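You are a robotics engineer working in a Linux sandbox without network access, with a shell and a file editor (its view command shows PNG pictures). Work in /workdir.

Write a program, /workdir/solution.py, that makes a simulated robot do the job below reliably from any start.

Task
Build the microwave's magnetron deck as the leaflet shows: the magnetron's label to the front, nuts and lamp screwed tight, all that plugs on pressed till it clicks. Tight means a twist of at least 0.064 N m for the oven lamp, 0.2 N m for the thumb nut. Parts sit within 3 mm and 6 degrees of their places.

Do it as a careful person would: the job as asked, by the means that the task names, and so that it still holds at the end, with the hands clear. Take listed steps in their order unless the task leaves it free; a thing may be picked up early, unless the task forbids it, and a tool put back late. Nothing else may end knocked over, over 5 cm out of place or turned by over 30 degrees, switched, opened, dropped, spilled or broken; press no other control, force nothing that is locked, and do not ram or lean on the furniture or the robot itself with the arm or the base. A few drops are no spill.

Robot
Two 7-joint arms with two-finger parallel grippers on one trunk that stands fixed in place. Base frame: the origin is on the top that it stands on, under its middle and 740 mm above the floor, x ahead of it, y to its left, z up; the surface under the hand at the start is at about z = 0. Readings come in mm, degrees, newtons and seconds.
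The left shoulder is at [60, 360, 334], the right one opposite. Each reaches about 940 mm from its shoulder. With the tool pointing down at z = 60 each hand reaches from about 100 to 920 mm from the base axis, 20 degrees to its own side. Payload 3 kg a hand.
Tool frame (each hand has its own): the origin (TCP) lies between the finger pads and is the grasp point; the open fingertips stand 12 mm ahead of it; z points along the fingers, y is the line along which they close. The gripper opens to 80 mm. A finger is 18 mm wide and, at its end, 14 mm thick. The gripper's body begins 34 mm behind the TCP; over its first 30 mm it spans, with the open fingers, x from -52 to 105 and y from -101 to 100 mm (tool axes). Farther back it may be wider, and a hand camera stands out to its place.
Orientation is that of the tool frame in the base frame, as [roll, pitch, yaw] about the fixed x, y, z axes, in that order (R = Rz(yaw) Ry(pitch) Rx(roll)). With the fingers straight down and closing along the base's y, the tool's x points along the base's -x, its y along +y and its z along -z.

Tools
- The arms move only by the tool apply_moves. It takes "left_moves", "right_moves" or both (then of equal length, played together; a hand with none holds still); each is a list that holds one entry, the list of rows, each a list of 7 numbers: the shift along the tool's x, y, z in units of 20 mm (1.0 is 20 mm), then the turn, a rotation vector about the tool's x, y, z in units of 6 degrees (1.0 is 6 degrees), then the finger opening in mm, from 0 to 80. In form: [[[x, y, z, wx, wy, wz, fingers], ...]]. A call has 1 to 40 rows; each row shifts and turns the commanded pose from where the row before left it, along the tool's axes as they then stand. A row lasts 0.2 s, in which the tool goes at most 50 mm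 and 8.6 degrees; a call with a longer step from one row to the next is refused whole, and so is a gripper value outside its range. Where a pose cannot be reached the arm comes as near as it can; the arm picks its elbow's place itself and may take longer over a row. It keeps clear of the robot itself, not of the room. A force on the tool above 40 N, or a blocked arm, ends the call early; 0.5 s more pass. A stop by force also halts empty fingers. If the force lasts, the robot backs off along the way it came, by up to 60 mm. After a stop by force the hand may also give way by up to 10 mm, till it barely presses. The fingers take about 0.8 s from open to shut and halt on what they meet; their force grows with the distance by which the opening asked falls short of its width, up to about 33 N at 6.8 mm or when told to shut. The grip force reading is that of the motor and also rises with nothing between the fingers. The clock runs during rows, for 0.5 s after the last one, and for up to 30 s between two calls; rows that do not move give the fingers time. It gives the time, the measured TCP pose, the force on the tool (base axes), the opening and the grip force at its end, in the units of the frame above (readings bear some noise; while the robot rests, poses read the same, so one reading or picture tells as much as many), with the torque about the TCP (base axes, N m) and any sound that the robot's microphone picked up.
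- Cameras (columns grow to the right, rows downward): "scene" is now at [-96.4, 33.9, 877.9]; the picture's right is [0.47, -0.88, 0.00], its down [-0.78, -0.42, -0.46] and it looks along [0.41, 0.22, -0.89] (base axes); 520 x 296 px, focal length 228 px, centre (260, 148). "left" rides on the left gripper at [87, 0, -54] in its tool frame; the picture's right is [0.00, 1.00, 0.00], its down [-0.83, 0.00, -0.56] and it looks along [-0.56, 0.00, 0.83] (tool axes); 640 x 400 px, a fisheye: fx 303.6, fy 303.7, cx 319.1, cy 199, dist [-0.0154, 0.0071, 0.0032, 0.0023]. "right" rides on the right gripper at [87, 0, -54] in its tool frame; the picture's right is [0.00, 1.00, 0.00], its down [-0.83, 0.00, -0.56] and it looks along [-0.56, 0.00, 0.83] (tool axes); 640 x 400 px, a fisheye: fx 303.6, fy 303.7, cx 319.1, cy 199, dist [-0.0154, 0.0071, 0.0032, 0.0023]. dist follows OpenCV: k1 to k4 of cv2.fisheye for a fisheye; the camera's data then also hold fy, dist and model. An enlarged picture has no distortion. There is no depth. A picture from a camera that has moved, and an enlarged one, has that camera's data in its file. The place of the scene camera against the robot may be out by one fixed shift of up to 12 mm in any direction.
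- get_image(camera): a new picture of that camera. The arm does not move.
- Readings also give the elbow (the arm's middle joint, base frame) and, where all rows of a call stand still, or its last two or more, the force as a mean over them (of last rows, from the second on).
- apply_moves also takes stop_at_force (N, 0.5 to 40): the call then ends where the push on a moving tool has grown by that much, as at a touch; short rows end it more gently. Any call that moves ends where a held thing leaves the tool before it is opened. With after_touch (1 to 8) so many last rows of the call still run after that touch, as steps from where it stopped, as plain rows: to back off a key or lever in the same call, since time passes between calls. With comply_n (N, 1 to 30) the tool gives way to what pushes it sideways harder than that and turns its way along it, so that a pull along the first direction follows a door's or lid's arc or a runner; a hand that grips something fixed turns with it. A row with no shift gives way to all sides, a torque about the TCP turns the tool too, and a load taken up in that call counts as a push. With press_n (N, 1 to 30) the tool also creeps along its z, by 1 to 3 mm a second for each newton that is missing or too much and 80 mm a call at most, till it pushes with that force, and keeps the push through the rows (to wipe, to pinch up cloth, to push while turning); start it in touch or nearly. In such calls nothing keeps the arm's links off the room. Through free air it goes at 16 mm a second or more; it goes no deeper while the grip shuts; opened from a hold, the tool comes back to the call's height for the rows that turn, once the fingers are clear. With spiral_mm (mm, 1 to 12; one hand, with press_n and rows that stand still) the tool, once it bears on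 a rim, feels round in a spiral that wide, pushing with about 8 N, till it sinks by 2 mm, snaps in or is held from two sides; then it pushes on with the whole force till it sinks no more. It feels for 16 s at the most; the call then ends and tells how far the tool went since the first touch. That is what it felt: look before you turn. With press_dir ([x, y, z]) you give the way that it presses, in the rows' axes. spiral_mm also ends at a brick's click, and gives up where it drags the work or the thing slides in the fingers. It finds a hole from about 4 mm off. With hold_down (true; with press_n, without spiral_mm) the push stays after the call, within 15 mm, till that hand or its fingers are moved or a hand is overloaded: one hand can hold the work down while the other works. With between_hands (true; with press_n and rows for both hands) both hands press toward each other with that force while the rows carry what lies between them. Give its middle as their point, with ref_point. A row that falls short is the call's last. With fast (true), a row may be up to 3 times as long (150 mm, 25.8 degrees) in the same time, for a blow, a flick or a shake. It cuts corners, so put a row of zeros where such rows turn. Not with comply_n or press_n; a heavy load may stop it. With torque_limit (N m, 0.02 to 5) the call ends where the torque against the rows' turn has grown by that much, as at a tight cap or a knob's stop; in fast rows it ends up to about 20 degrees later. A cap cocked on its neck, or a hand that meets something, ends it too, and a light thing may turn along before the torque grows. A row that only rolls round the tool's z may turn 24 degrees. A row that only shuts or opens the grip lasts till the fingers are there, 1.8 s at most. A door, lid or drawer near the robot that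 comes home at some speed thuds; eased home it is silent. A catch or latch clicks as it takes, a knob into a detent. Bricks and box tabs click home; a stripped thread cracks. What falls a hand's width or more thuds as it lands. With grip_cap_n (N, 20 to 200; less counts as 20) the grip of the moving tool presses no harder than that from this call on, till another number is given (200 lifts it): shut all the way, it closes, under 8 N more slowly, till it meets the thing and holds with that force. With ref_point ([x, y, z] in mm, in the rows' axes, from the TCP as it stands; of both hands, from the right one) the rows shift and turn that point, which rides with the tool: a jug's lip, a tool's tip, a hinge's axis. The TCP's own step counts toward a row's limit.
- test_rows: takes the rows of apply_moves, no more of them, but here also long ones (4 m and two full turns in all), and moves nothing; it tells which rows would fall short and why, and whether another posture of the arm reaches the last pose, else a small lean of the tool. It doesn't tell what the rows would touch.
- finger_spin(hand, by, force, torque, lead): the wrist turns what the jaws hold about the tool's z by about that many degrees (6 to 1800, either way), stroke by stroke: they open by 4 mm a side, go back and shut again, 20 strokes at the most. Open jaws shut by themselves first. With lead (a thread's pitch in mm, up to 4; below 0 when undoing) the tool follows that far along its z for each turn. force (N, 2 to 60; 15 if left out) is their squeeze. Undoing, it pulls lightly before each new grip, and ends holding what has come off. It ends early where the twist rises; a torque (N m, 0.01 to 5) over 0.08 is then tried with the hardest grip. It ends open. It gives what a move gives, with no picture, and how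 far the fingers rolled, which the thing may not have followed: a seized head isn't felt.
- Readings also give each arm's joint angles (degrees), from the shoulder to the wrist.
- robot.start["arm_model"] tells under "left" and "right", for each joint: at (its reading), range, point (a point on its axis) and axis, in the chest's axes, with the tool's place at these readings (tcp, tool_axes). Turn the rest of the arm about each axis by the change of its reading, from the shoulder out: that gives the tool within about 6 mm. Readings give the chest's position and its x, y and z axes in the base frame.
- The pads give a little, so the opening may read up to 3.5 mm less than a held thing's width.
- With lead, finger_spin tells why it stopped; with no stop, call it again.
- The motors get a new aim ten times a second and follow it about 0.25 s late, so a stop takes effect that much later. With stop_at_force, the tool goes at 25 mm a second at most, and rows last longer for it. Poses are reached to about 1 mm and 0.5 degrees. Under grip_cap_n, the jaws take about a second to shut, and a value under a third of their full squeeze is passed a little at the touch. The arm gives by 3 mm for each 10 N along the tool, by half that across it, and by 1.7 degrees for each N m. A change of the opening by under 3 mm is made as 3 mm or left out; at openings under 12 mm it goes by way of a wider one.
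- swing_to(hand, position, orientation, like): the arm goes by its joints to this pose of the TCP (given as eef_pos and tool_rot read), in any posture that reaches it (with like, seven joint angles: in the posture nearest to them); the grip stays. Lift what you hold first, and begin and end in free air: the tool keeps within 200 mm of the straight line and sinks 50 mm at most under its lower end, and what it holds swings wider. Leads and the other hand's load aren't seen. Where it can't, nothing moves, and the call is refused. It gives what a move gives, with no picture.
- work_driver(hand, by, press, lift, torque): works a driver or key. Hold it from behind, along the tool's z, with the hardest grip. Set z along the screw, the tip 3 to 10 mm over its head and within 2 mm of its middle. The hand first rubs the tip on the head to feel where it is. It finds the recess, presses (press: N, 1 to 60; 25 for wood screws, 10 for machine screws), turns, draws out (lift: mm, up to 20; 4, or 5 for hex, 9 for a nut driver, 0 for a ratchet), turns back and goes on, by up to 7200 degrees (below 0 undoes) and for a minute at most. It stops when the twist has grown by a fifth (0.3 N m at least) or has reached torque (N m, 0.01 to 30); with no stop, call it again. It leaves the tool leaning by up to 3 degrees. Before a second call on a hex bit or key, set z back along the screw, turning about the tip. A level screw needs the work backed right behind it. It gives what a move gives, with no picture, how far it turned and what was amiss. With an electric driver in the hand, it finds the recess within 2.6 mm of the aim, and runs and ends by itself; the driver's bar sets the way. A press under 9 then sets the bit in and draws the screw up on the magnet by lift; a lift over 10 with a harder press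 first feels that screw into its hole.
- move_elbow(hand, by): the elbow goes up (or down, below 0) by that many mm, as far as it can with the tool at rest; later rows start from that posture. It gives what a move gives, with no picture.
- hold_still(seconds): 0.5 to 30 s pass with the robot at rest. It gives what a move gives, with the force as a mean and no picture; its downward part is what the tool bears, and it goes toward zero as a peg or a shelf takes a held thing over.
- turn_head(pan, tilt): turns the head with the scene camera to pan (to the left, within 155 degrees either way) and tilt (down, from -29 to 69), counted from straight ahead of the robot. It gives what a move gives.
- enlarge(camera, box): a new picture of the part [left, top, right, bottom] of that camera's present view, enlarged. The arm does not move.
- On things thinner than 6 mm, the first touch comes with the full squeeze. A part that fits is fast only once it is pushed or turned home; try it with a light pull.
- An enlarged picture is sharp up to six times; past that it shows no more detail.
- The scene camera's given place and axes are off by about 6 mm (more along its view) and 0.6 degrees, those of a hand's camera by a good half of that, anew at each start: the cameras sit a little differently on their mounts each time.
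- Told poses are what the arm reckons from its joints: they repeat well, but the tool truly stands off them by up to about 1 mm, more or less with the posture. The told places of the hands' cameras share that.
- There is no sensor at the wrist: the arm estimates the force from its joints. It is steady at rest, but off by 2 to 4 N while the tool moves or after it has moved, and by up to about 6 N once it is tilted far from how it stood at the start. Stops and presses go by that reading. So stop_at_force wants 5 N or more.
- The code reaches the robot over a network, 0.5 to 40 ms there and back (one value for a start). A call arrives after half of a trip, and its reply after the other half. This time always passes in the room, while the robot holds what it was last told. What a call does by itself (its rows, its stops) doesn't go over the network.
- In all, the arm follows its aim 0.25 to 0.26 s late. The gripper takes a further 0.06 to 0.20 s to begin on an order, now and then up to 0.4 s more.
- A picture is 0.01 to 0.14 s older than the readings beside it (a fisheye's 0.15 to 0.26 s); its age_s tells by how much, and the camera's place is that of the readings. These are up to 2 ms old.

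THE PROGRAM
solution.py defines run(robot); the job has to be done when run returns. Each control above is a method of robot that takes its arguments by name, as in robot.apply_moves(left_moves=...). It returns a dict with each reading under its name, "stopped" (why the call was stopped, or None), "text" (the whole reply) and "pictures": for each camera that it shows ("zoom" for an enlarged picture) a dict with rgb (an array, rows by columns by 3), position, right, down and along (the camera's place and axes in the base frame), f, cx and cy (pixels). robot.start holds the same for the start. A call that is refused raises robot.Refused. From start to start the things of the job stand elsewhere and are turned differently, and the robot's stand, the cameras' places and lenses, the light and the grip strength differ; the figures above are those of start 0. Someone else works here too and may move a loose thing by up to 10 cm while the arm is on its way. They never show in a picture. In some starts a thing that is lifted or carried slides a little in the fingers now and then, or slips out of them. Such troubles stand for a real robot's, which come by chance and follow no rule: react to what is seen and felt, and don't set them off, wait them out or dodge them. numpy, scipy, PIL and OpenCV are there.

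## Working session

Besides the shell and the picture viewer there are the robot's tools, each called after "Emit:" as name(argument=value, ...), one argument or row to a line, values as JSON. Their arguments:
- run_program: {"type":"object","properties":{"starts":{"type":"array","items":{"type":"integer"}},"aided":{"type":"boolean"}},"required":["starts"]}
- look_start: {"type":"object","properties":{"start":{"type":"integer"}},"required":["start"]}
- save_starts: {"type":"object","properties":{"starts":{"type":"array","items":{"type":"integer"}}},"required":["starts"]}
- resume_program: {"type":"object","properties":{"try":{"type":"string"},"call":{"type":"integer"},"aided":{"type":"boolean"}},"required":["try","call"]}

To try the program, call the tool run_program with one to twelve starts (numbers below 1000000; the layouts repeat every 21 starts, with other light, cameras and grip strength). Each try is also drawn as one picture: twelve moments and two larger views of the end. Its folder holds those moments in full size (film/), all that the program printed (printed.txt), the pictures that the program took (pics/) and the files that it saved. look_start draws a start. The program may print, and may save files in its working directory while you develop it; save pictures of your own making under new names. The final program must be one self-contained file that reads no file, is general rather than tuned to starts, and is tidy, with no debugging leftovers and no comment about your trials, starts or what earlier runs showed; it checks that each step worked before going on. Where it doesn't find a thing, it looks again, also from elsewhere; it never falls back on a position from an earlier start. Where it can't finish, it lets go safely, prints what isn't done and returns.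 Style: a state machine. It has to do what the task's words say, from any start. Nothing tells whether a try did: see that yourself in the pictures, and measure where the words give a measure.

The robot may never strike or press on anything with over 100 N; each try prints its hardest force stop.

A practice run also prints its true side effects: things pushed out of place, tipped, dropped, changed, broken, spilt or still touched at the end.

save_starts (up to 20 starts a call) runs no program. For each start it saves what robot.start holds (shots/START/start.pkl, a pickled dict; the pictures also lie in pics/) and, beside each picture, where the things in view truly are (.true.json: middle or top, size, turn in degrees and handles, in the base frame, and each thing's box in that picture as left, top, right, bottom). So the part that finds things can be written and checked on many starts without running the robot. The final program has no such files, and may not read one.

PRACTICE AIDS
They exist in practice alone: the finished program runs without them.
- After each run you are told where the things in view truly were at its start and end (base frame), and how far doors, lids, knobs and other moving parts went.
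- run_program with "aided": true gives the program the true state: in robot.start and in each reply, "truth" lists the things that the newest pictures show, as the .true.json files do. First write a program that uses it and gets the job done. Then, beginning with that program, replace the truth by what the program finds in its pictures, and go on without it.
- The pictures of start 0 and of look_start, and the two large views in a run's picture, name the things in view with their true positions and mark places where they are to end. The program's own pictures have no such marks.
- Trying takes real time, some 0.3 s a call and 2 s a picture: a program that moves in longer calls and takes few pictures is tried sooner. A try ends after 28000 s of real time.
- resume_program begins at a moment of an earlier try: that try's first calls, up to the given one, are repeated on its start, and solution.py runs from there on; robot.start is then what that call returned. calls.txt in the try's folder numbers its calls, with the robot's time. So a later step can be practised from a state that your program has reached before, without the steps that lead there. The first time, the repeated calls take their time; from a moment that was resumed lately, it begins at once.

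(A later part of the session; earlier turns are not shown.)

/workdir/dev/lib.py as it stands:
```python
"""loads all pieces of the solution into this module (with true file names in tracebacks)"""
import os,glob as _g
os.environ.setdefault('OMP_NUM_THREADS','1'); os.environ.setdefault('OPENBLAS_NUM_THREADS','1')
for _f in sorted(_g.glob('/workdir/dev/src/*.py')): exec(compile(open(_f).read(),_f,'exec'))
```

```bash
cd /workdir/dev; cat src/e_body.py
```

```text
# ---------------------------------------------------------------------------
# Moving and looking
# ---------------------------------------------------------------------------

DOWN = turn(Y, 180)
WIDE = 80.0
MARGIN = 18.0
BITE = 2.9
PARKED = np.array([0.0, -35, -70, 115, -30, 80, 19])
AIM = CAMERA @ turn(X, 8)


class Setback(Exception):
    """A step did not go as planned."""


class Refusal(Setback):
    """The robot declined a call."""


class DeadEnd(Setback):
    """The arm found no way to a posture."""


def cheapest(options, rate, least=0.0):
    """The result with the lowest cost. Options are (first cost, option); `rate` gives (further cost, result) or None."""
    best = None
    for cost, option in sorted(options, key=lambda entry: entry[0]):
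        if best and cost + least >= best[0]:
            break
        rated = rate(option)
        if rated and (best is None or cost + rated[0] < best[0]):
            best = (cost + rated[0], rated[1])
    return best


def rows_along(poses, opening, step=30.0, degrees=8.0):
    """Rows that take the tool straight from pose to pose, by at most `step` and `degrees` each."""
    rows = []
    for start, end in itertools.pairwise(poses):
        distance, turned = gap(start, end)
        count = max(1, int(np.ceil(max(distance / step, turned / degrees))))
        for a, b in itertools.pairwise(blend(start, end, k / count) for k in range(count + 1)):
            change = inv(a) @ b
            rows.append([*(change[:3, 3] / 20).tolist(), *(rotvec(change) / 6).tolist(), float(opening)])
    return rows


def still_rows(count, opening):
    return [[0.0] * 6 + [float(opening)]] * count


class Hand:
    """`load` is the thing it holds, `hold` that thing's pose in the tool's frame, `trail` its way back to free air."""

    def __init__(self, side, start):
        self.side = side
        self.arm = Arm(side, start['arm_model'][side]['range'])
        self.lens = {key: start['pictures'][side][key] for key in ('f', 'cx', 'cy')}
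        self.correction = np.eye(4)
        self.mat = None
        self.asked = WIDE
        self.load = self.hold = None
        self.trail = []
        self.passed = deque(maxlen=12)
        self.read(start)

    def read(self, reply):
        turned = Rotation.from_euler('xyz', reply[self.side + '_tool_rot'], degrees=True)
        self.pose = frame(reply[self.side + '_eef_pos'], turned.as_matrix())
        self.joints = np.array(reply[self.side + '_joint angles'], float)
        self.opening = float(reply[self.side + '_opening'])
        self.force = np.array(reply[self.side + '_force'], float)
        self.torque = np.array(reply[self.side + '_torque'], float)
        if self.load:
            self.load.pose = self.pose @ self.hold


class Body:
    """The robot, and the things that it knows of."""

    def __init__(self, robot):
        self.robot = robot
        self.hands = [Hand(side, robot.start) for side in ('left', 'right')]
        self.active = self.hands[0]
        self.things = []
        self.clicked = False
        self.random = np.random.default_rng(0)

    def call(self, control, **arguments):
        try:
            reply = getattr(self.robot, control)(**arguments)
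        except self.robot.Refused as refusal:
            raise Refusal(f'{control} was refused: {refusal}') from None
        if 'left_eef_pos' in reply:
            for hand in self.hands:
                hand.read(reply)
        self.clicked |= any(sound in str(reply.get('heard')) for sound in ('snap', 'click'))
        for hand in self.hands:
            if hand.load and (hand.opening < 3 or 'left the tool' in str(reply.get('stopped'))):
                self.let_fall(hand)
                raise Setback('the part slipped out of the fingers')
        return reply

    def let_fall(self, hand):
        """Puts the hand's load where it comes to rest if it falls straight down."""
        thing, hand.load = hand.load, None
        below = Spot([other for other in self.things if other is not thing], thing.middle * [1, 1, 0] + 60 * Z)
        points = move(thing.pose, thing.kind.shape.outline)
        fall = next(drop for drop in itertools.count(0, 2) if below.distance(points - Z * (drop + 2)).min() < -1)
        thing.pose = shift(z=-fall) @ thing.pose

    def known(self, kind):
        return [thing for thing in self.things if thing.kind is kind]

    def on_table(self, points, border=0.0):
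        """Which points lie over the table. The leaflet stands in its middle, at the back."""
        x, y, _ = np.moveaxis(move(inv(self.known(LEAFLET)[0].pose), points), -1, 0)
        return (np.abs(x) < 750 - border) & (y < np.where(np.abs(x) < 210, 10, 205) - border / 2) & (points[..., 0] > border - 110)

    def other(self, hand):
        return self.hands[hand is self.hands[0]]

    def room(self, hand, load=None, hold=None):
        """What the hand has to keep clear of once the other is parked."""
        if load is None:
            load, hold = hand.load, hand.hold
        other = self.other(hand)
        return Room([thing for thing in self.things if thing is not load], hand.arm, other.arm.balls(PARKED),
                    None if load is None else move(hold, load.kind.shape.outline))

    def travel(self, hand, goal):
        """Parks the other arm, and takes this one through free air to the posture."""
        other = self.other(hand)
        for each in self.hands:
            self.back_out(each)
        if np.abs(other.joints - PARKED).max() > 10:
            room = self.room(other)
            room.other = hand.arm.balls(hand.joints)
            self.swing(other, PARKED, room)
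        self.active = hand
        self.swing(hand, goal, self.room(hand))

    def swing(self, hand, goal, room):
        """Where the robot declines a swing close to itself, the tool is led along the same way."""
        way = room.route(hand.joints, goal, MARGIN, self.random, hand.passed)
        if way is None:
            hand.arm.shunned.append(goal)
            raise DeadEnd('there is no free way for the arm')
        for start, end in zip([hand.joints, *way], way):
            hand.passed.append(start)
            count = int(np.ceil((np.abs(end - start) / [50, 50, 50, 50, 70, 70, 130]).max()))
            for joints in np.linspace(start, end, count + 1)[1:]:
                pose = hand.arm.tool(joints)
                turned = Rotation.from_matrix(pose[:3, :3]).as_euler('xyz', degrees=True)
                try:
                    reply = self.call('swing_to', hand=hand.side, position=pose[:3, 3].tolist(),
                                      orientation=turned.tolist(), like=joints.tolist())
                except Refusal:
                    reply = self.glide(hand, *map(hand.arm.tool, np.linspace(hand.joints, joints, 9)[1:]), step=20)
                if reply['stopped'] or gap(hand.pose, pose)[0] > 12:
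                    hand.arm.shunned.append(goal)
                    raise Setback(f'the arm did not get there: {reply["stopped"]}')

    def play(self, hand, rows, **options):
        for first in range(0, len(rows), 40):
            reply = self.call('apply_moves', **{hand.side + '_moves': [rows[first:first + 40]]}, **options)
            if reply['stopped']:
                break
        return reply

    def glide(self, hand, *poses, step=30.0, degrees=7.0, **options):
        return self.play(hand, rows_along([hand.pose, *poses], hand.asked, step, degrees), **options)

    def ensure_reach(self, hand, *poses):
        """Asks the robot whether the tool can go straight from pose to pose."""
        rows = rows_along([hand.pose, *poses], hand.asked, 40, 20)[:40]
        text = self.call('test_rows', **{hand.side + '_moves': [rows]})['text']
        if 'fall short' in text:
            hand.arm.shunned.append(hand.joints)
            hand.arm.leeway -= 5
            raise Setback(text)

    def feel(self, hand, *poses):
        """Glides slowly in among the things, through what should be free air, and notes the way back."""
        self.ensure_reach(hand, *poses)
        for pose in poses:
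            hand.trail.append(hand.pose)
            self.glide(hand, pose, step=5, degrees=2, stop_at_force=10)
            if gap(hand.pose, pose)[0] > 3:
                hand.arm.shunned.append(hand.joints)
                raise Setback('the hand met something')

    def back_out(self, hand):
        """Goes back to free air by the way the hand came."""
        trail, hand.trail = hand.trail[::-1], []
        if trail and self.glide(hand, *trail, step=10, degrees=4)['stopped']:
            hand.trail = [trail[-1], frame(trail[-1][:3, 3] * Z - hand.pose[:3, 3] * Z) @ hand.pose]
            raise Setback('the hand was stopped on its way out')

    def open_to(self, hand, opening, **options):
        hand.asked = opening
        self.play(hand, still_rows(2, opening), **options)

    def press(self, hand, force, rows, **options):
        """Pushes straight down."""
        self.play(hand, still_rows(rows, hand.asked), press_n=force, press_dir=(-hand.pose[2, :3]).tolist(), **options)

    def roll(self, hand, tool, reach, laps):
        """Spins what stands between the barely open fingers clockwise: each pad in turn wipes along it."""
        side = unit(tool[:3, 1] * [1, 1, 0])
        lap = [frame(np.cross(side, Z) * reach * a + side * BITE * b) @ tool for a, b in ((-1, -1), (1, -1), (1, 1), (-1, 1))]
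        if self.glide(hand, *lap * laps, tool, step=6.5)['stopped']:
            raise Setback('the hand met something as it rolled the part')

    def twist(self, hand, arc, squeeze, **options):
        """Grips, turns along the arc and lets go. Returns whether the torque ended the stroke."""
        opening = hand.asked
        self.play(hand, rows_along([hand.pose, arc[0]], opening) + still_rows(2, 0), grip_cap_n=squeeze)
        stopped = self.play(hand, rows_along(arc, 0), **options)['stopped']
        self.open_to(hand, opening)
        if stopped and 'torque' not in stopped:
            raise Setback('the hand met something as it turned')
        return bool(stopped)

    def picture(self, hand, points, border=0.15, slop=0.6):
        """An enlarged picture of the points by the hand's camera."""
        self.call('hold_still', seconds=0.5)
        local = move(inv(hand.pose @ CAMERA @ hand.correction), points)
        off_axis = np.arctan2(np.linalg.norm(local[:, :2], axis=1), local[:, 2])[:, None]
        pixels = unit(local[:, :2]) * off_axis * hand.lens['f'] + [hand.lens['cx'], hand.lens['cy']]
        low, high = np.clip([pixels.min(0), pixels.max(0)], 0, [640, 400])
        half = int(np.clip((high - low).max() * (0.5 + border), 55, 165))
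        column, row = np.clip((low + high) / 2, half, [640 - half, 400 - half]).astype(int).tolist()
        reply = self.call('enlarge', camera=hand.side, box=[column - half, row - half, column + half, row + half])
        view = View(reply['pictures']['zoom'], hand)
        view.slop = slop
        view.cover = [Thing(fingers_at(round(hand.opening, 1)), hand.pose)]
        if hand.load:
            view.cover.append(Thing(hand.load.kind, hand.load.pose))
        other = self.other(hand)
        view.balls = np.vstack([hand.arm.balls(hand.joints)[:OUTER_ARM.start], other.arm.balls(other.joints)])
        return view

    def look(self, points, distance, rate_direction, hands=None, border=0.15):
        """Takes a camera to where it sees the points best, and returns its picture.

        rate_direction gives the cost of looking from a direction (from the points to the eye).
        """
        target = (points.min(0) + points.max(0)) / 2
        sights, rooms = {}, {hand: self.room(hand) for hand in hands or self.hands if not hand.load}
        options = []
        for index, direction in enumerate(DIRECTIONS):
            first = rate_direction(direction)
            for farther, roll in itertools.product((1.0, 1.4), range(0, 360, 30)):
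                pose = frame(target + direction * distance * farther) @ align(Z, -direction) @ turn(Z, roll) @ inv(AIM)
                for hand in rooms:
                    outward = unit((pose[:3, 3] - hand.arm.shoulder) * [1, 1, 0])
                    awkward = 2 * (1 + pose[2, 2]) + 0.4 * (1 + pose[:3, 0] @ outward) + 0.8 * (hand is not self.active)
                    behind = max(0, 90 - pose[0, 3]) / 30
                    options.append((first + awkward + behind + 3 * (farther - 1), (hand, pose, (index, farther))))

        def rate(option):
            hand, pose, key = option
            eye = move(pose, CAMERA[:3, 3])
            if key not in sights:
                sights[key] = in_sight(eye, points, [thing for thing in self.things if thing.kind is not UNKNOWN])
            postures = hand.arm.postures(pose, 5)
            costs = hand.arm.strain(postures) + np.abs(postures - hand.joints).mean(1) / 50
            for k in np.argsort(costs)[:5:2]:
                spare = rooms[hand].clearance(postures[k])[0] - MARGIN - 12
                if spare > 0:
                    balls = np.vstack([hand.arm.balls(postures[k])[:OUTER_ARM.start], rooms[hand].other])
                    seen = sights[key] & in_sight(eye, points, (), balls)
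                    return costs[k] + 10 * (1 - seen.mean()) + 2 * np.exp(-spare / 12), (hand, postures[k])
            return None

        for _ in range(4):
            best = cheapest(options, rate, 2.0)
            if best is None:
                break
            hand, joints = best[1]
            with contextlib.suppress(DeadEnd):
                self.travel(hand, joints)
                if hand.asked != WIDE:
                    self.open_to(hand, WIDE)
                return self.picture(hand, points, border)
            options = [entry for entry in options if gap(entry[1][1], hand.arm.tool(joints))[0] > 100]
        raise Setback('there is no place to look from')
```

```bash
cd /workdir/dev; cat src/b_shapes.py
```

```text
# ---------------------------------------------------------------------------
# The things of the job
# ---------------------------------------------------------------------------

BOTH = (-1, 1)
ROUND = 24


@dataclass(eq=False)
class Kind:
    """What is known of one kind of thing, in its own frame (z up as it is fitted).

    key: the colour by which it is spotted.  key_area: the smallest patch of that colour worth a look, in square mm.
    fold: how many equal turns about `axis` leave it the same.  flips: it may also go in upside down.
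    downs: the directions that may point at the table when it lies loose.
    grips: (middle between the pads, closing axis, width, cost) of each way to hold it.
    flat: it stands level on the table, and other things may lie on it.  squeeze: the hardest grip for it, in N.
    """
    name: str
    shape: Shape
    key: str = None
    key_area: float = 0.0
    fold: int = 1
    flips: bool = False
    downs: tuple = (-Z,)
    grips: tuple = ()
    axis: np.ndarray = field(default_factory=lambda: Z)
    flat: bool = False
    squeeze: float = 200

    def __post_init__(self):
        turns = [turn(self.axis, 360 * k / self.fold) for k in range(self.fold)]
        if self.flips:
            turns += [spin @ frame(self.shape.centre) @ turn(Y, 180) @ frame(-self.shape.centre) for spin in turns]
        self.turns = np.array(turns)
        self.slack = (8, (10, 10, 12)) if self.grips else ((20, 20, 0.1), (0.05, 0.05, 6))

    def resting(self, down):
        """Its pose on a level surface through the origin, with its middle over the origin."""
        pose = align(down, -Z)
        middle = move(pose, self.shape.centre)
        return shift(-middle[0], -middle[1], -self.shape.lowest(pose)) @ pose

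    def stands(self, down):
        """Whether it can be set down with this side below and will stay so."""
        corners = move(self.resting(down), self.shape.corners)
        feet = corners[corners[:, 2] < 1.5, :2]
        if self.fold == ROUND and abs(unit(down) @ self.axis) < 0.5:
            return np.ptp(feet, axis=0).max() > 11
        return min(-feet.min(0).max(), feet.max(0).min()) > 0.09 * corners[:, 2].max()

    def period(self, down):
        """The turn about the vertical after which it rests the same."""
        return 360 / sum(angle(spin[:3, :3] @ down, down) < 1 for spin in self.turns)

    def nearest(self, pose, to):
        """Of the poses in which it looks the same as in `pose`, the one turned least from `to`."""
        alike = pose @ self.turns
        pose = alike[np.argmax((alike[:, :3, :3] * to[:3, :3]).sum((1, 2)))]
        if self.fold == ROUND:
            pose = pose @ turn(self.axis, rotvec(inv(pose) @ to) @ self.axis)
        return pose

    def misfit(self, a, b):
        """How far its middle, and by how many degrees it, differs between two poses."""
        centre = frame(self.shape.centre)
        return gap(self.nearest(a, b) @ centre, b @ centre)

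    def same(self, a, b, mm, degrees):
        distance, turned = self.misfit(a, b)
        return distance < mm and turned < degrees


def deck_solids():
    solids = [box(429.5, 199.5, (9, 12), 'metal', 0.8), box(420, 190, (0, 9), weight=0),
              box(79.4, 181, (12, 36), 'metal', 0.8, at=(-110, 0)),
              cylinder(12.5, (36, 39.2), 'metal', at=(-110, 0)), hole(10, 39.2, 1, 'dark', at=(-110, 0)),
              cylinder(16, (12, 16), 'white', at=(-190, -50)), cylinder(12.9, (16, 32.1), 'white', at=(-190, -50)),
              hole(8.25, 32.1, 1, 'dark', at=(-190, -50)), patch(69.8, 21.7, 12, 1, 'brass', at=(-18.2, -83.2)),
              box(57.7, 39.6, (12, 33.8), 'black', 0.3, at=(165, 60)), patch(52.2, 34, 33.8, at=(165, 60)),
              box(35.9, 35.9, (12, 23.9), 'black', 0.3, at=(165, -5)),
              box(49.7, 25.7, (12, 15.9), 'black', 0.3, at=(165, -66))]
    for side in BOTH:
        solids += [cylinder(8.1, (36, 40.5), 'metal', at=(-110, 75 * side)),
                   cylinder(3, (40.5, 58.6), 'metal', at=(-110, 75 * side)),
                   cylinder(3, (12, 27), 'metal', at=(-18, 45 * side)),
                   cylinder(3, (12, 44), 'metal', at=(65, 68 * side)),
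                   patch(4, 9.2, 23.9, at=(165 + 7 * side, -5))]
        solids += [box(5.8, y, (15.9, 25.3), 'brass', at=(165 + 14.5 * side, -66)) for y in ((-8.3, -5.6), (5.6, 8.3))]
    return solids


def magnetron_solids():
    solids = [box(47.7, 179.6, (0, 3), 'metal'), box(85.6, 73.6, (3, 55), 'metal'),
              box(49.7, 58, (55, 85.2), 'metal', 1.5, at=(-16, 0)), patch(41.9, 49.9, 85.3, 1, 'black', at=(-16, 0)),
              lathe([(4, 55), (4, 60), (3.2, 61)], 'brass', at=(30, 0)), cylinder(8, (-20, 0), weight=0)]
    for side in BOTH:
        solids += [hole(4, 3, at=(0, 75 * side)),
                   hole(1, 85.4, 1, 'orange', at=(-16 + 10 * side, 0), scale=(6.8, 19))]
    return solids


def motor_solids():
    solids = [box(31.7, 163.6, (0, 3.8), 'metal', 0.3), box(53.6, (-29.9, 12), (3.8, 33.5), 'iron'),
              cylinder(8.55, (33.5, 39.8), 'metal'), lathe([(3, 39.8), (3, 52.8), (2, 53.8)], 'metal'),
              box(37.8, (12, 29.3), (4.7, 32.4), 'orange', 4, weight=0.5)]
    for side in BOTH:
        solids += [hole(4, 3.8, at=(0, 68 * side)), box(8, (12, 29.9), (4, 33.8), 'white', 0.8, at=(23 * side, 0))]
    return solids


def duct_solids():
    solids = [box(43.7, 67.7, (83.3, 85.9), 'teal', 0.3), box(32, 15.9, (85.9, 100), 'teal', 1.8)]
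    for side in BOTH:
        solids += [box(43.7, 2.6, (0, 83.3), 'teal', 0.3, at=(0, 32.55 * side)),
                   cylinder(8.55, (0, 7.9), 'teal', at=(0, 45 * side)), hole(3.5, 7.9, at=(0, 45 * side))]
    return solids


def capacitor_solids():
    can = joined(cylinder(13.4, (0, 78.6), 'mirror', at=(11.5, 0), stretch=(0, 2.4)),
                 cylinder(7.5, (0, 78.6), at=(-17.3, 0), stretch=(0, 8.3)))
    return [can, box(27.8, 11.9, (79, 88.6), 'black', 1.2), box(40, 24, (78.5, 78.7), 'white', weight=0),
            *[box(24.3, 0.8, (33.6, 63.9), 'white', at=(0, 15.5 * side)) for side in BOTH]]


DECK = Kind('deck', Shape(deck_solids(), 3), 'brass', 600, flat=True)
GROMMET = Kind('grommet', Shape([cylinder(9.48, (0, 12), 'black'), hole(3.5, 12, weight=0.5),
                                 hole(3.5, 0, -1, weight=0.5)], 1),
               'black', 90, ROUND, True, (-Z, X),
               [*[((x, 0, 6), Y, 19, abs(x)) for x in (0, -6.5, 6.5)], ((0, 0, 6), Z, 12, 3)], squeeze=20)
GASKET = Kind('gasket', Shape([cylinder(20.85, (0, 4), 'brass'), hole(13.8, 4), hole(13.8, 0, -1)]),
              'brass', 150, ROUND, True, (-Z,), [((0, 0, 2.7), Y, 41.5, 0)])
MAGNETRON = Kind('magnetron', Shape(magnetron_solids(), 3, [(shift(z=33), np.array([43, 37, 53])),
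                                                            (shift(z=2), np.array([24, 90, 2]))]),
                 'orange', 100, 1, False,
                 (-Z, (0, 0.25, -1), (0, -0.25, -1), X, -X), [((-16, 0, 71), X, 50, 0), ((-4, 0, 45), Y, 74, 2), ((-8, 0, 71), Y, 58, 1)])
MOTOR = Kind('motor', Shape(motor_solids(), 2.5), 'orange', 100, 1, False, (-Z, X, -X),
             [((0, -2, 22), X, 54, 0), ((0, 0, 20), Y, 59.5, 6)])
NUT = Kind('nut', Shape([lathe([(12.85, 5), (12.85, 14), (12.5, 15)], 'brass'), cylinder(8.6, (0, 5), 'brass'),
                         hole(3.3, 15), hole(3.3, 0, -1)], 1),
           'brass', 120, ROUND, False, (-Z, Z, X), [((0, 0, 10), Y, 25.5, 0), ((0, 0, 7.5), Z, 15, 3)])
LID = Kind('lid', Shape([box(55.8, 63.8, (0, 10.9), 'black', 0.6), box(16.2, 39.7, (10.9, 22.9), 'black', 1.8),
                         patch(50, 58, 0, -1)], 2),
           'black', 900, 2, False, (-Z, Z), [((0, 0, 17.5), X, 16, 0), ((0, 0, 17.5), Y, 40, 0.5), ((0, 0, 6), X, 56, 2)])
CUTOUT = Kind('cutout', Shape([cylinder(9.5, (0, 7.1), 'metal'), cylinder(9.5, (7.1, 22), 'orange'),
                               cylinder(2.8, (22, 25), 'black'), hole(5.3, 0, -1)], 1),
              'orange', 60, ROUND, False, (X, -Z), [((0, 0, 14), Y, 19, 0), ((0, 0, 12.5), Z, 25, 20)])
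DUCT = Kind('duct', Shape(duct_solids(), 2.5), 'teal', 700, 2, False, (-Z, X),
            [((0, 0, 93), Y, 16, 0), ((0, 0, 93), X, 32, 0.5), ((0, 0, 72), Y, 68, 3)])
WHEEL = Kind('wheel', Shape([cylinder(28, (0, 2), 'white'), cylinder(28, (26, 28), 'white'), hole(22.4, 28),
                             cylinder(27, (2, 26), 'white', weight=0.3)], 2),
             'white', 300, ROUND, False, (-Z, Z, X), [((0, 0, 20), Y, 55, 0), ((0, 0, 14), Z, 28, 5)])
CAPACITOR = Kind('capacitor', Shape(capacitor_solids(), 2), 'black', 90, 1, False, (-Z, Y, -Y, -X, X),
                 [((0, 0, z), axis, width, cost + abs(z - 66) / 12)
                  for z in (66, 42, 18) for axis, width, cost in ((Y, 31.5, 0), (X, 49.7, 1.5))])
RELAY = Kind('relay', Shape([box(29.8, 27.6, (0, 31.9), 'brass', 1.2),
                             *[box(1.2, 5.8, (-8, 0), 'brass', weight=2, at=(7 * side, 0)) for side in BOTH]]),
             'brass', 300, 2, False, (Y, X, Z, -Z), [((0, 0, 19), X, 30, 0), ((0, 0, 19), Y, 28, 0), ((0, 0, 12), Z, 40, 20)])
FUSE = Kind('fuse', Shape([cylinder(5, z, colour, pose=turn(Y, 90)) for z, colour in
                           (((-18.65, -10.5), 'metal'), ((-10.5, 10.5), 'white'), ((10.5, 18.65), 'metal'))], 1),
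            'white', 80, ROUND, True, (-Z,), [((0, 0, 0), Y, 10, 0), ((0, 0, 0), X, 37.3, 20)], X)
BOOT = Kind('boot', Shape([box(35.9, 20, (0, 9), 'red', 0.3), box(35.8, 19.8, (7, 18.7), 'red', 2),
                           patch(30, 14, 0, -1)]),
            'red', 150, 2, False, (-Z, Y, Z, X), [((0, 0, 11), Y, 20, 0), ((0, 0, 11), X, 36, 0.5), ((0, 0, 9.3), Z, 18.7, 5)])
LAMP = Kind('lamp', Shape([lathe([(4, 0), (6.6, 3.3), (6.6, 18)], 'brass'),
                           lathe([(6.9, 18), (12.4, 26), (12.4, 43.5), (11, 47), (4, 54)], 'white')]),
            'white', 150, ROUND, False, (X, (1, 0, -0.24), -Z), [((0, 0, 37), Y, 25, 0), ((0, 0, 27), Z, 54, 20)], squeeze=20)
STUD = Kind('stud', Shape([cylinder(4.5, (0, 15))]), grips=[((0, 0, 9), Y, 9, 0)])

TRAYS = (
    Kind('lamp tray', Shape([box(269, 69.2, (0, 8), 'blue', 1), cylinder(11.8, (8, 22), 'blue', at=(-100, 0)),
                             cylinder(11.8, (8, 21.5), 'blue', at=(100, 0))], 3), 'blue', 1500, flat=True),
    Kind('fuse tray', Shape([box(280.5, 69.2, (0, 8), 'blue', 1),
                             *[box(4, 28, (8, 18), 'blue', 0.5, at=(-110 + 12 * side, 0)) for side in BOTH],
                             *[box(6, 17.6, (8, 20.8), 'blue', 0.5, at=(-45 + 14.6 * side, 0)) for side in BOTH]], 3),
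         'blue', 1500, flat=True),
    Kind('nut tray', Shape([box(180, 100, (0, 8), 'blue', 1),
                            *[cylinder(2, (8, 13.5), 'blue', at=(x, 28 * side), weight=0)
                              for x in (-60, 0, 60) for side in BOTH]], 3), 'blue', 1500, 2, flat=True),
    Kind('magnetron stand', Shape([box(76, 116, (0, 8), 'blue', 1), box(70, 84, (8, 32.5), 'blue', weight=0)], 3),
         'blue', 200, 2, flat=True))
LAMP_TRAY, FUSE_TRAY, NUT_TRAY, STAND = TRAYS
LAMP_CUP = shift(-100, 0, 8)
CROSSWISE = np.arange(-126, -53, 12.0)
LEAFLET = Kind('leaflet', Shape(
    [Solid([(x, y, z) for x in (-210, 210) for y, z in ((0, 0), (0, 4), (150, 264), (152, 262))], 'white'),
     Solid([(x, y, z) for x in (-135, 135) for y, z in ((4, 0), (200, 0), (152, 258))], weight=0),
     box(418, (4, 200), (0, 3), weight=0)], 6,
    [(turn(X, -30) @ shift(0, 90, 150), np.array([212, 94, 156]))]), 'white', 20000)
WALL = Kind('wall', Shape([box(3000, (0, 200), (0, 1500))], 200))
MAST = Kind('mast', Shape(
    [cylinder(47, (0, 55)), cylinder(34, (55, 90)), box((-115, 77), 56, (84, 105)),
     Solid([(x - 0.17 * z, y, z) for x in (-8, 32) for y in (-18, 18) for z in (105, 800)]),
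     *[lathe([(76, 0), (76, 20), (58, 140)], at=(25, 360 * side), stretch=(42, 8)) for side in BOTH]], 6,
    [(shift(0, 0, 42), np.array([47, 47, 42])), (shift(-19, 0, 95), np.array([96, 28, 11])),
     (turn(Y, -9.6) @ shift(12, 0, 460), np.array([22, 20, 355])), (shift(-130, 0, 880), np.array([110, 100, 90])),
     (shift(-600, 0, 500), np.array([550, 5, 500]))]))
UNKNOWN = Kind('what is not yet seen', Shape([box((100, 900), 2400, (0, 130))], 200))


@dataclass(eq=False)
class Thing:
    kind: Kind
    pose: np.ndarray

    @property
    def middle(self):
        return move(self.pose, self.kind.shape.centre)
```

```bash
cd /workdir; ls; ls tries 2>/dev/null | tail -3; cat dev/harness.py; cat dev/ed.py; d=$(ls -d */029* 2>/dev/null | head -1); echo $d; ls $d
```

```text
dev
pics
runs
shots
solution.py
start0
"""dev wrapper: logs, checkpoints (ck/NN.pkl at each choose), pictures with overlays; resumes by time_s"""
import sys,time,pickle,os,glob,traceback,json
import lib
from lib import *
KINDS={k.name:k for k in vars(lib).values() if isinstance(k,Kind)}; KINDS.update({k.name:k for k in TRAYS})
class P(pickle.Pickler):
    def persistent_id(s,o):
        if isinstance(o,Kind): return ('f',[k for k in np.arange(0,810)/10 if False] or float(o.shape.solids[0].points[:,1].max()*-2)) if o.name=='fingers' else ('k',o.name)
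        if isinstance(o,Hand): return ('h',o.side)
class U(pickle.Unpickler):
    def persistent_load(s,p): return KINDS[p[1]] if p[0]=='k' else fingers_at(round(p[1],1)) if p[0]=='f' else s.hands[p[1]]
def dump(o,f):
    with open(f,'wb') as h: P(h).dump(o)
class HH: pass
def load(f,hands=None):
    u=U(open(f,'rb'))
    if hands is None:
        hands={s:HH() for s in('left','right')}
        for s,(c,m) in pickle.load(open(os.path.dirname(f)+'/../hands.pkl','rb')).items(): hands[s].correction,hands[s].mat,hands[s].side=c,m,s
    u.hands=hands; return u.load()
TN={'magnetron deck':'deck','mesh gasket':'gasket','fan motor':'motor','air duct':'duct','rubber grommet':'grommet','thumb nut':'nut','thermal cutout':'cutout','filter box lid':'lid','blower wheel':'wheel','cartridge fuse':'fuse','power relay':'relay','terminal boot':'boot','oven lamp':'lamp'}
def truth(job,b):
    p=job.part; ts=[t for t in getattr(b,'truth',None) or [] if TN.get(t['name'],t['name'])==p.kind.name]
    if ts:
        t=min(ts,key=lambda t:np.linalg.norm(t['centre']-p.middle)); print('  TRUE',np.array(t['centre']),'yaw',t['yaw'],'tilt',t['tilt'],'mine',(p.middle-t['centre']).round(1),'yaw %.0f'%np.degrees(np.arctan2(p.pose[1,0],p.pose[0,0])) if p.kind.fold<3 else '')
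class Stop(Exception): pass
def drive(robot,stop=lambda job,state:False,patch=None,resume=None):
    out=sys.stdout; sys.stdout=open('log.txt','w',buffering=1); os.makedirs('ck',exist_ok=True); os.makedirs('v',exist_ok=True)
    np.set_printoptions(suppress=True,linewidth=200)
    t=robot.start['time_s']; saved=None; cv2.setNumThreads(1)
    if t>0:
        fs=sorted([f for f in sorted(glob.glob('/workdir/runs/*start%s/ck/*.pkl'%os.getcwd().split('start')[-1])) if not resume or all(w in f for w in resume.split())],key=lambda f:-abs(float(f.split('_')[-1][:-4])-t)); print('time',t)
        st=pickle.load(open('/workdir/shots/1/start.pkl','rb')); robot_start=dict(robot.start); 
        lens=pickle.load(open(os.path.dirname(fs[-1])+'/../lens.pkl','rb')); robot_start.update(lens)
        class R:
            start=robot_start
            def __getattr__(s,n): return getattr(robot,n)
        job=Job(R()); b=job.body; saved=load(fs[-1],{h.side:h for h in b.hands}); print('resumed',fs[-1])
        for h in b.hands: vars(h).update({k:v for k,v in saved['hands'][h.side].items() if k not in('joints','pose')})
        b.things,b.active=saved['things'],saved['active']; fresh=job.steps; vars(job).update(saved['job'])
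        for a in job.steps:
            n=min((n for n in fresh if n.kind is a.kind),key=lambda n:gap(n.seat,a.seat)[0])
            for k,v in vars(n).items():
                if k not in('part','fast') or not hasattr(a,k): setattr(a,k,v)
    else:
        job=Job(robot); b=job.body; lens=dict(arm_model=robot.start['arm_model'],pictures={s:{k:robot.start['pictures'][s][k] for k in('f','cx','cy')} for s in('left','right')})
    pickle.dump(lens,open('lens.pkl','wb'))
    call=b.call; clock=[t,0]; texts=open('texts.txt','w',buffering=1)
    def c(n,**k):
        try: r=call(n,**k)
        except Setback as e:
            texts.write('REFUSED %s %s %s\n'%(n,k,e)); print('  REFUSED',n,e,*([np.round(k['like']),'from',np.round([h for h in b.hands if h.side==k['hand']][0].joints),np.round(k['position']),np.round([h for h in b.hands if h.side==k['hand']][0].pose[:3,3])] if n=='swing_to' else [])); raise
        clock[0]=r.get('time_s',clock[0]); b.reply=r
        if n=='enlarge': b.truth=r.get('truth')
        extra=[l for l in r['text'].split('\n') if not l.startswith(('left_','right_','time_s','chest','head','truth','left joints allow','right joints allow'))]
        texts.write('%.2f %s %s | %s\n'%(clock[0],n,{a:v for a,v in k.items() if 'moves' not in a and a not in('position','orientation','like')},' / '.join(extra)[:400]))
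        return r
    b.call=c; pic=b.picture
    def p(*a,**k):
        v=pic(*a,**k); clock[1]+=1; print('  [v%d]'%clock[1],end=''); dump((v,[Thing(x.kind,x.pose) for x in b.things if x is not v.hand.load]),'v/%d.pkl'%clock[1]); return v
    b.picture=p
    if patch: patch(job)
    state=getattr(job,saved['state']) if saved else job.rise; t0=time.time(); n=0
    try:
        while state:
            name=state.__name__; n+=1; i=job.steps.index(job.step) if job.step else -1
            pickle.dump({h.side:(h.correction,h.mat) for h in b.hands},open('hands.pkl','wb'))
            if name not in('rise','survey'):
                dump(dict(state=name,things=b.things,active=b.active,job={k:v for k,v in vars(job).items() if k!='body' and not callable(v)}|({'views':[]} if name in('choose','study') else {}),hands={h.side:{k:getattr(h,k) for k in('correction','mat','asked','load','hold','trail','joints','pose','opening')} for h in b.hands}),'ck/%03d_%s_%.2f.pkl'%(n,name,clock[0]))
            if name!='choose': print('%s %d %s t=%.2f real %.0f cpu %.0f'%(name,i,job.step.kind.name if job.step else '',clock[0],time.time()-t0,time.process_time()))
            if stop(job,name): break
            try:
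                state=state()
                if name in('study','check') and job.part: truth(job,b)
            except Setback as e:
                if name in('study','check','pick','carry','insert') and job.part: truth(job,b)
                print('  at',b.active.pose[:3,3].round(1),b.active.force); state=job.after(e)
    except Exception: traceback.print_exc(file=sys.stdout)
    print('end t=%.2f real %.0f cpu %.0f'%(clock[0],time.time()-t0,time.process_time()))
    sys.stdout=out; return job
def sub(f,a,b,n=1):
    s=open('/workdir/dev/src/'+f).read(); assert s.count(a)>=1,(f,a[:60]); open('/workdir/dev/src/'+f,'w').write(s.replace(a,b) if n==0 else s.replace(a,b,n))
def cut(f,a,b,new=''):
    s=open('/workdir/dev/src/'+f).read(); i=s.index(a); j=s.index(b,i); open('/workdir/dev/src/'+f,'w').write(s[:i]+new+s[j:])
runs/029_start31
calls.txt
ck
film
film.png
hands.pkl
lens.pkl
log.txt
pics
printed.txt
solution.py
texts.txt
v
```

```bash
cd /workdir/runs; for s in 53 57 59; do echo == $s; awk '/^[a-z_]+ [0-9-]+ /{on=($2==16 || ($2==15 && $1=="check"))} on' 029_start$s/log.txt | cut -c1-210 | head -42; done
```

```text
== 53
check 15 capacitor t=2262.60 real 4182 cpu 254
  [v170]  [v171]  check 0.45 share 0.80  base 0.69 0.69 w120 [ 1.2 -1.2  0.4] [-0.04 -0.04  0.1 ]
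  verdict [-0.4 -0.2  0.8] [-0.4  0.   0. ] False
  TRUE [ 348. -126.   57.] yaw -95.0 tilt 0 mine [-0.8 -0.3 -0.6] yaw -95
study 16 boot t=2267.20 real 4189 cpu 255
  [v172]  [v173]  study 0.63 [1.6 2.9] [483.  10.   8.] [0. 0. 1.]
  TRUE [483.  11.  10.] yaw 119.0 tilt 0 mine [ 0.3 -1.1 -0.6] yaw 119
plan 16 boot t=2286.80 real 4213 cpu 261
  plan 5.7 right lean 0 width 36 direct True open 50 50 way 2 2
pick 16 boot t=2286.80 real 4214 cpu 261
  [v174]  part 0.70 share 1.00 [ 1.  -0.3 -1.3] [1.7 0.4]
  [v175]  part 0.74 share 1.00 [ 0.2 -0.   0.3] [0.3 0.3]
  gripped 35.1 of 36.0 [0.5 0.2]
carry 16 boot t=2304.10 real 4234 cpu 262
  [v176]  in hand 0.59 (0.59, next 0.47) [ 0.5 -0.  -0.8] [0.3 3.1 0.1]  base 0.45 0.46 w146 [ 0.9 -1.   0.3] [-0.02  0.18 -0.25]
insert 16 boot t=2311.10 real 4250 cpu 262
  [v177]  in hand 0.65 (0.65, next 0.52) [ 0.4 -0.6 -0. ] [-0.1  0.3 -0.2]  base 0.47 0.47 w228 [ 0.7 -1.   0.3] [-0.05  0.09 -0.33]
  off [-0.9 -0.3 12.5] [-0.2 -0.1 -0.3]  down to 10.3 [-1.7  1.3  2.2]
  straight to 10.2 [ 0.7  0.  10.2] [-1.2  1.4  6.2]
retry 16 boot t=2316.10 real 4277 cpu 263
insert 16 boot t=2317.00 real 4280 cpu 263
  [v178]  in hand 0.64 (0.64, next 0.48) [-0.3 -0.1  0. ] [ 0.1 -0.1  0.1]  base 0.50 0.50 w309 [ 0.8 -0.9  0.3] [-0.03  0.27 -0.28]
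  off [ 0.6 -0.4 12.7] [0.2 0.2 0. ]  down to 10.0 [-1.6  0.7  2.5]
  straight to 9.8 [1.1 0.2 9.8] [-3.2 -0.6  9.6]
retry 16 boot t=2322.30 real 4306 cpu 263
insert 16 boot t=2323.40 real 4309 cpu 263
  [v179]  in hand 0.66 (0.66, next 0.54) [ 0.1 -0.2  0. ] [-0.1  0.5 -0.1]  base 0.51 0.51 w380 [ 0.8 -0.9  0.3] [-0.05  0.32 -0.28]
  off [-0.3 -0.1 13.2] [-0.2  0.1  0.2]  down to 10.1 [-2.4  2.7  0.8]
  straight to 9.9 [0.7 0.6 9.9] [-2.2 -0.7  7.1]
  spiral to 9.8 [-1.  -0.5  9.8] [-1.1  1.4  5.9]
retry 16 boot t=2345.20 real 4421 cpu 264
insert 16 boot t=2346.40 real 4424 cpu 264
  [v180]  in hand 0.69 (0.69, next 0.51) [ 0.  -0.2 -0.4] [-0.   0.8 -0.1]  base 0.48 0.48 w461 [ 0.8 -0.9  0.3] [-0.04  0.34 -0.31]
  off [-0.4 -0.3 14. ] [-0.1 -0.1  0.1]  down to 10.2 [-0.8 -0.1  2.5]
  straight to 10.5 [ 0.6  0.2 10.5] [-3.8 -1.8 11.7]
  spiral to 10.4 [-0.7 -0.8 10.4] [-1.2  1.7  6.6]
retry 16 boot t=2368.50 real 4484 cpu 265
insert 16 boot t=2369.40 real 4485 cpu 265
  [v181]  in hand 0.70 (0.70, next 0.51) [ 0.4  0.3 -0.2] [0.1 0.3 0.1]  base 0.50 0.50 w538 [ 0.8 -0.9  0.3] [-0.03  0.39 -0.25]
  off [ 0.   0.2 13.1] [ 0.1  0.1 -0.2]  down to 10.5 [-0.6  1.1  1.9]
  straight to 10.3 [ 1.3  0.5 10.3] [-4.3  0.  11.5]
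  spiral to 10.8 [-1.1 -2.  10.8] [-2.3 -3.  10.4]
== 57
check 15 capacitor t=2418.80 real 4436 cpu 309
  [v170]  [v171]  check 0.56 share 0.83  base 0.79 0.79 w326 [ 0.   0.1 -0.7] [ 0.14 -0.11  0.04]
  verdict [-1.4 -0.4  0.8] [ 0.1  0.6 -0.2] False
  TRUE [367. -55.  57.] yaw -94.0 tilt 0 mine [-0.2  0.7 -0.7] yaw -94
study 16 boot t=2423.50 real 4442 cpu 310
  [v172]  [v173]  study 0.35 [0.8 2.4] [ 509. -141.   15.] [ 0.36 -0.93 -0.02]
    next to fuse tray 0.75 0.09 [0.7 0.  0.1]
plan 16 boot t=2451.50 real 4479 cpu 318
  plan 14.9 right lean 58 width 36 direct True open 50 50 way 2 2
pick 16 boot t=2451.50 real 4483 cpu 319
  [v174]  part 0.50 share 0.97 [ 0.4  0.9 -1.4] [1.8 0.9]
  [v175]  part 0.44 share 0.98 [0.2 0.4 0.3] [0.5 1.8]
  gripped 35.3 of 36.0 [0.9 0.3]
carry 16 boot t=2478.90 real 4503 cpu 320
  [v176]  in hand 0.64 (0.64, next 0.63) [ 0.6 -0.  -1. ] [ 1.2  1.7 -1. ]  base 0.81 0.81 w39 [-0.3 -1.4  0.1] [ 0.02  0.02 -0.16]
insert 16 boot t=2488.40 real 4514 cpu 320
  [v177]  in hand 0.70 (0.70, next 0.58) [ 0.9  0.1 -1.1] [-0.1  0.7 -0.3]  base 0.67 0.68 w78 [-0.3 -1.4  0.3] [ 0.02  0.01 -0.19]
  off [ 0.2 -0.2 12.9] [-0.2  0.4 -0.1]  down to 13.0 [0.6 2.7 0.3]
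  straight to 12.6 [ 0.7  0.3 12.5] [-0.9  1.2 12. ]
retry 16 boot t=2493.50 real 4525 cpu 321
insert 16 boot t=2494.40 real 4528 cpu 321
  [v178]  in hand 0.67 (0.67, next 0.57) [-0.3 -0.1  0.6] [0.1 1.  0.2]  base 0.56 0.56 w105 [-0.2 -1.3 -0. ] [ 0.03  0.01 -0.21]
  off [ 0.  -0.4 12.8] [0.  0.1 0. ]  down to 12.8 [-0.6  3.3 -0.4]
  straight to 11.8 [ 1.1 -0.4 11.7] [ 0.   2.  17.3]
retry 16 boot t=2499.70 real 4544 cpu 321
insert 16 boot t=2500.60 real 4546 cpu 321
  [v179]  in hand 0.59 (0.59, next 0.53) [-0.1  0.  -0.5] [-0.1  2.8  0.2]  base 0.49 0.49 w131 [-0.2 -1.4  0.3] [ 0.03  0.02 -0.28]
  off [-1.   0.1 13.1] [-0.2 -0.3 -0.2]  down to 12.9 [0.  4.3 0.9]
  straight to 12.7 [ 0.6 -0.1 12.7] [-1.5 -1.2 15.5]
  spiral to 12.1 [-4.5  0.4 12.3] [-5.   2.2 10.1]
retry 16 boot t=2522.80 real 4612 cpu 322
insert 16 boot t=2523.80 real 4614 cpu 322
  [v180]  in hand 0.59 (0.59, next 0.58) [ 0.2 -0.2 -0.1] [-0.1  1.8  0.3]  base 0.50 0.50 w183 [-0.2 -1.3 -0.5] [ 0.03  0.02 -0.2 ]
  off [ 0.1 -0.1 13.9] [ 0.2  0.3 -0.2]  down to 13.9 [0.2 2.1 1.6]
  straight to 13.6 [ 1.3 -0.1 13.4] [-1.2  0.8 15.1]
  spiral to 13.2 [ 2.   2.9 13.1] [-3.7  1.2  8.4]
retry 16 boot t=2545.80 real 4670 cpu 323
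insert 16 boot t=2546.70 real 4673 cpu 323
  [v181]  in hand 0.57 (0.36, next 0.57) [-2.8 -0.5  2.6] [-0.2 -4.5  0.6]  base 0.53 0.54 w234 [-0.2 -1.2 -1.1] [ 0.03  0.03 -0.05]
  off [ 0.8  0.2 13.1] [-0.1 -0.2 -0.3]  down to 9.5 [0.3 3.1 0.6]
  straight to 9.3 [1.2 0.4 9.2] [-0.7  3.8 17.4]
  spiral to 9.4 [6.2 5.1 9.5] [ 2.2  5.9 11. ]
== 59
check 15 capacitor t=2450.30 real 4830 cpu 467
  [v184]  [v185]  check 0.54 share 0.83  base 0.75 0.75 w312 [0.8 0.3 0.2] [ 0.08 -0.04  0.01]
  verdict [-2.3  0.7  0.2] [0.  1.1 0.2] False
  TRUE [379.  61.  57.] yaw -94.0 tilt 0 mine [ 0.3  1.7 -0.9] yaw -93
study 16 boot t=2455.00 real 4837 cpu 467
  [v186]  [v187]  study 0.71 [1.5 0.9] [420. -60.   9.] [0. 0. 1.]
    next to fuse tray 0.58 0.10 [0.9 0.  0.6]
    next to nut tray 0.00 0.00 [0. 0. 0.]
plan 16 boot t=2470.60 real 4859 cpu 473
  plan 6.2 right lean 18 width 20 direct True open 34 34 way 2 2
pick 16 boot t=2470.60 real 4862 cpu 474
  [v188]  part 0.75 share 1.00 [-1.1  0.2  0.2] [1.1 0.1]
  [v189]  part 0.75 share 1.00 [ 0.2  0.2 -0.1] [0.3 0.1]
  gripped 19.6 of 20.0 [0.2 0.3]
carry 16 boot t=2497.70 real 4889 cpu 475
  [v190]  in hand 0.66 (0.66, next 0.48) [-0.4  0.9 -0.2] [-0.   1.1  0. ]  base 0.42 0.44 w76 [-0.7  0.  -0.7] [-0.   -0.07 -0.55]
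insert 16 boot t=2505.70 real 4903 cpu 475
  [v191]  in hand 0.67 (0.67, next 0.51) [ 0.1  0.2 -0.3] [ 0.2 -0.1  0. ]  base 0.35 0.39 w130 [-0.8 -1.5  0.3] [-0.06 -0.1  -0.44]
  off [-0.6  0.3 12.7] [ 0.   0.  -0.2]  down to 10.8 [-0.9 -2.  -0.8]
  straight to 10.6 [-0.3  0.8 10.6] [-1.4 -5.2 10.8]
retry 16 boot t=2511.20 real 4917 cpu 476
insert 16 boot t=2512.90 real 4921 cpu 476
  [v192]  in hand 0.66 (0.66, next 0.51) [ 0.2 -0.2 -0. ] [-0.   0.4 -0.1]  base 0.32 0.37 w175 [-0.7 -1.7  0.4] [-0.1  -0.12 -0.8 ]
  off [ 0.2  1.  13.1] [ 0.  -0.1  0.3]  down to 10.9 [-0.8 -1.2  1.3]
  straight to 10.7 [ 0.3  1.2 10.7] [-1.7 -5.  15.2]
retry 16 boot t=2518.50 real 4937 cpu 476
insert 16 boot t=2519.40 real 4941 cpu 476
  [v193]  in hand 0.66 (0.66, next 0.50) [-0.   0.3  0. ] [-0.1  0.2  0. ]  base 0.28 0.38 w225 [-0.8 -1.7  0.3] [-0.11 -0.16 -0.66]
  off [-0.1 -0.4 11.4] [-0.2  0.3 -0.4]  down to 10.7 [ 0.8 -1.8  0.6]
  straight to 10.4 [ 0.  -0.  10.4] [-1.2 -4.  14.2]
  spiral to 10.6 [-0.3 -1.9 10.6] [ 2.5 -1.7  7.7]
retry 16 boot t=2541.70 real 5018 cpu 477
insert 16 boot t=2542.70 real 5021 cpu 477
  [v194]  in hand 0.71 (0.71, next 0.52) [0.1 0.  0.1] [ 0.  -0.2 -0.1]  base 0.29 0.36 w276 [-1.5 -1.  -0.5] [-0.02  0.13 -0.63]
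  off [ 0.3 -0.4 12.8] [-0.5  0.1 -0.1]  down to 11.1 [-0.3 -1.  -0.3]
  straight to 11.1 [ 1.1  0.8 11. ] [-1.2 -5.  14.8]
  spiral to 11.4 [ 2.7  1.2 11.3] [-2.2 -0.9  9.8]
retry 16 boot t=2565.10 real 5090 cpu 478
insert 16 boot t=2566.10 real 5093 cpu 478
  [v195]  in hand 0.70 (0.70, next 0.51) [-0.3  0.  -0. ] [ 0.1  0.3 -0. ]  base 0.28 0.34 w331 [-0.8 -1.7  0.3] [-0.1  -0.08 -0.77]
  off [ 0.5 -0.5 13.1] [-0.1  0.2 -0.2]  down to 10.1 [-0.9 -3.8  0.2]
  straight to 10.1 [ 1.   0.6 10.1] [-1.7 -6.7 14.5]
```

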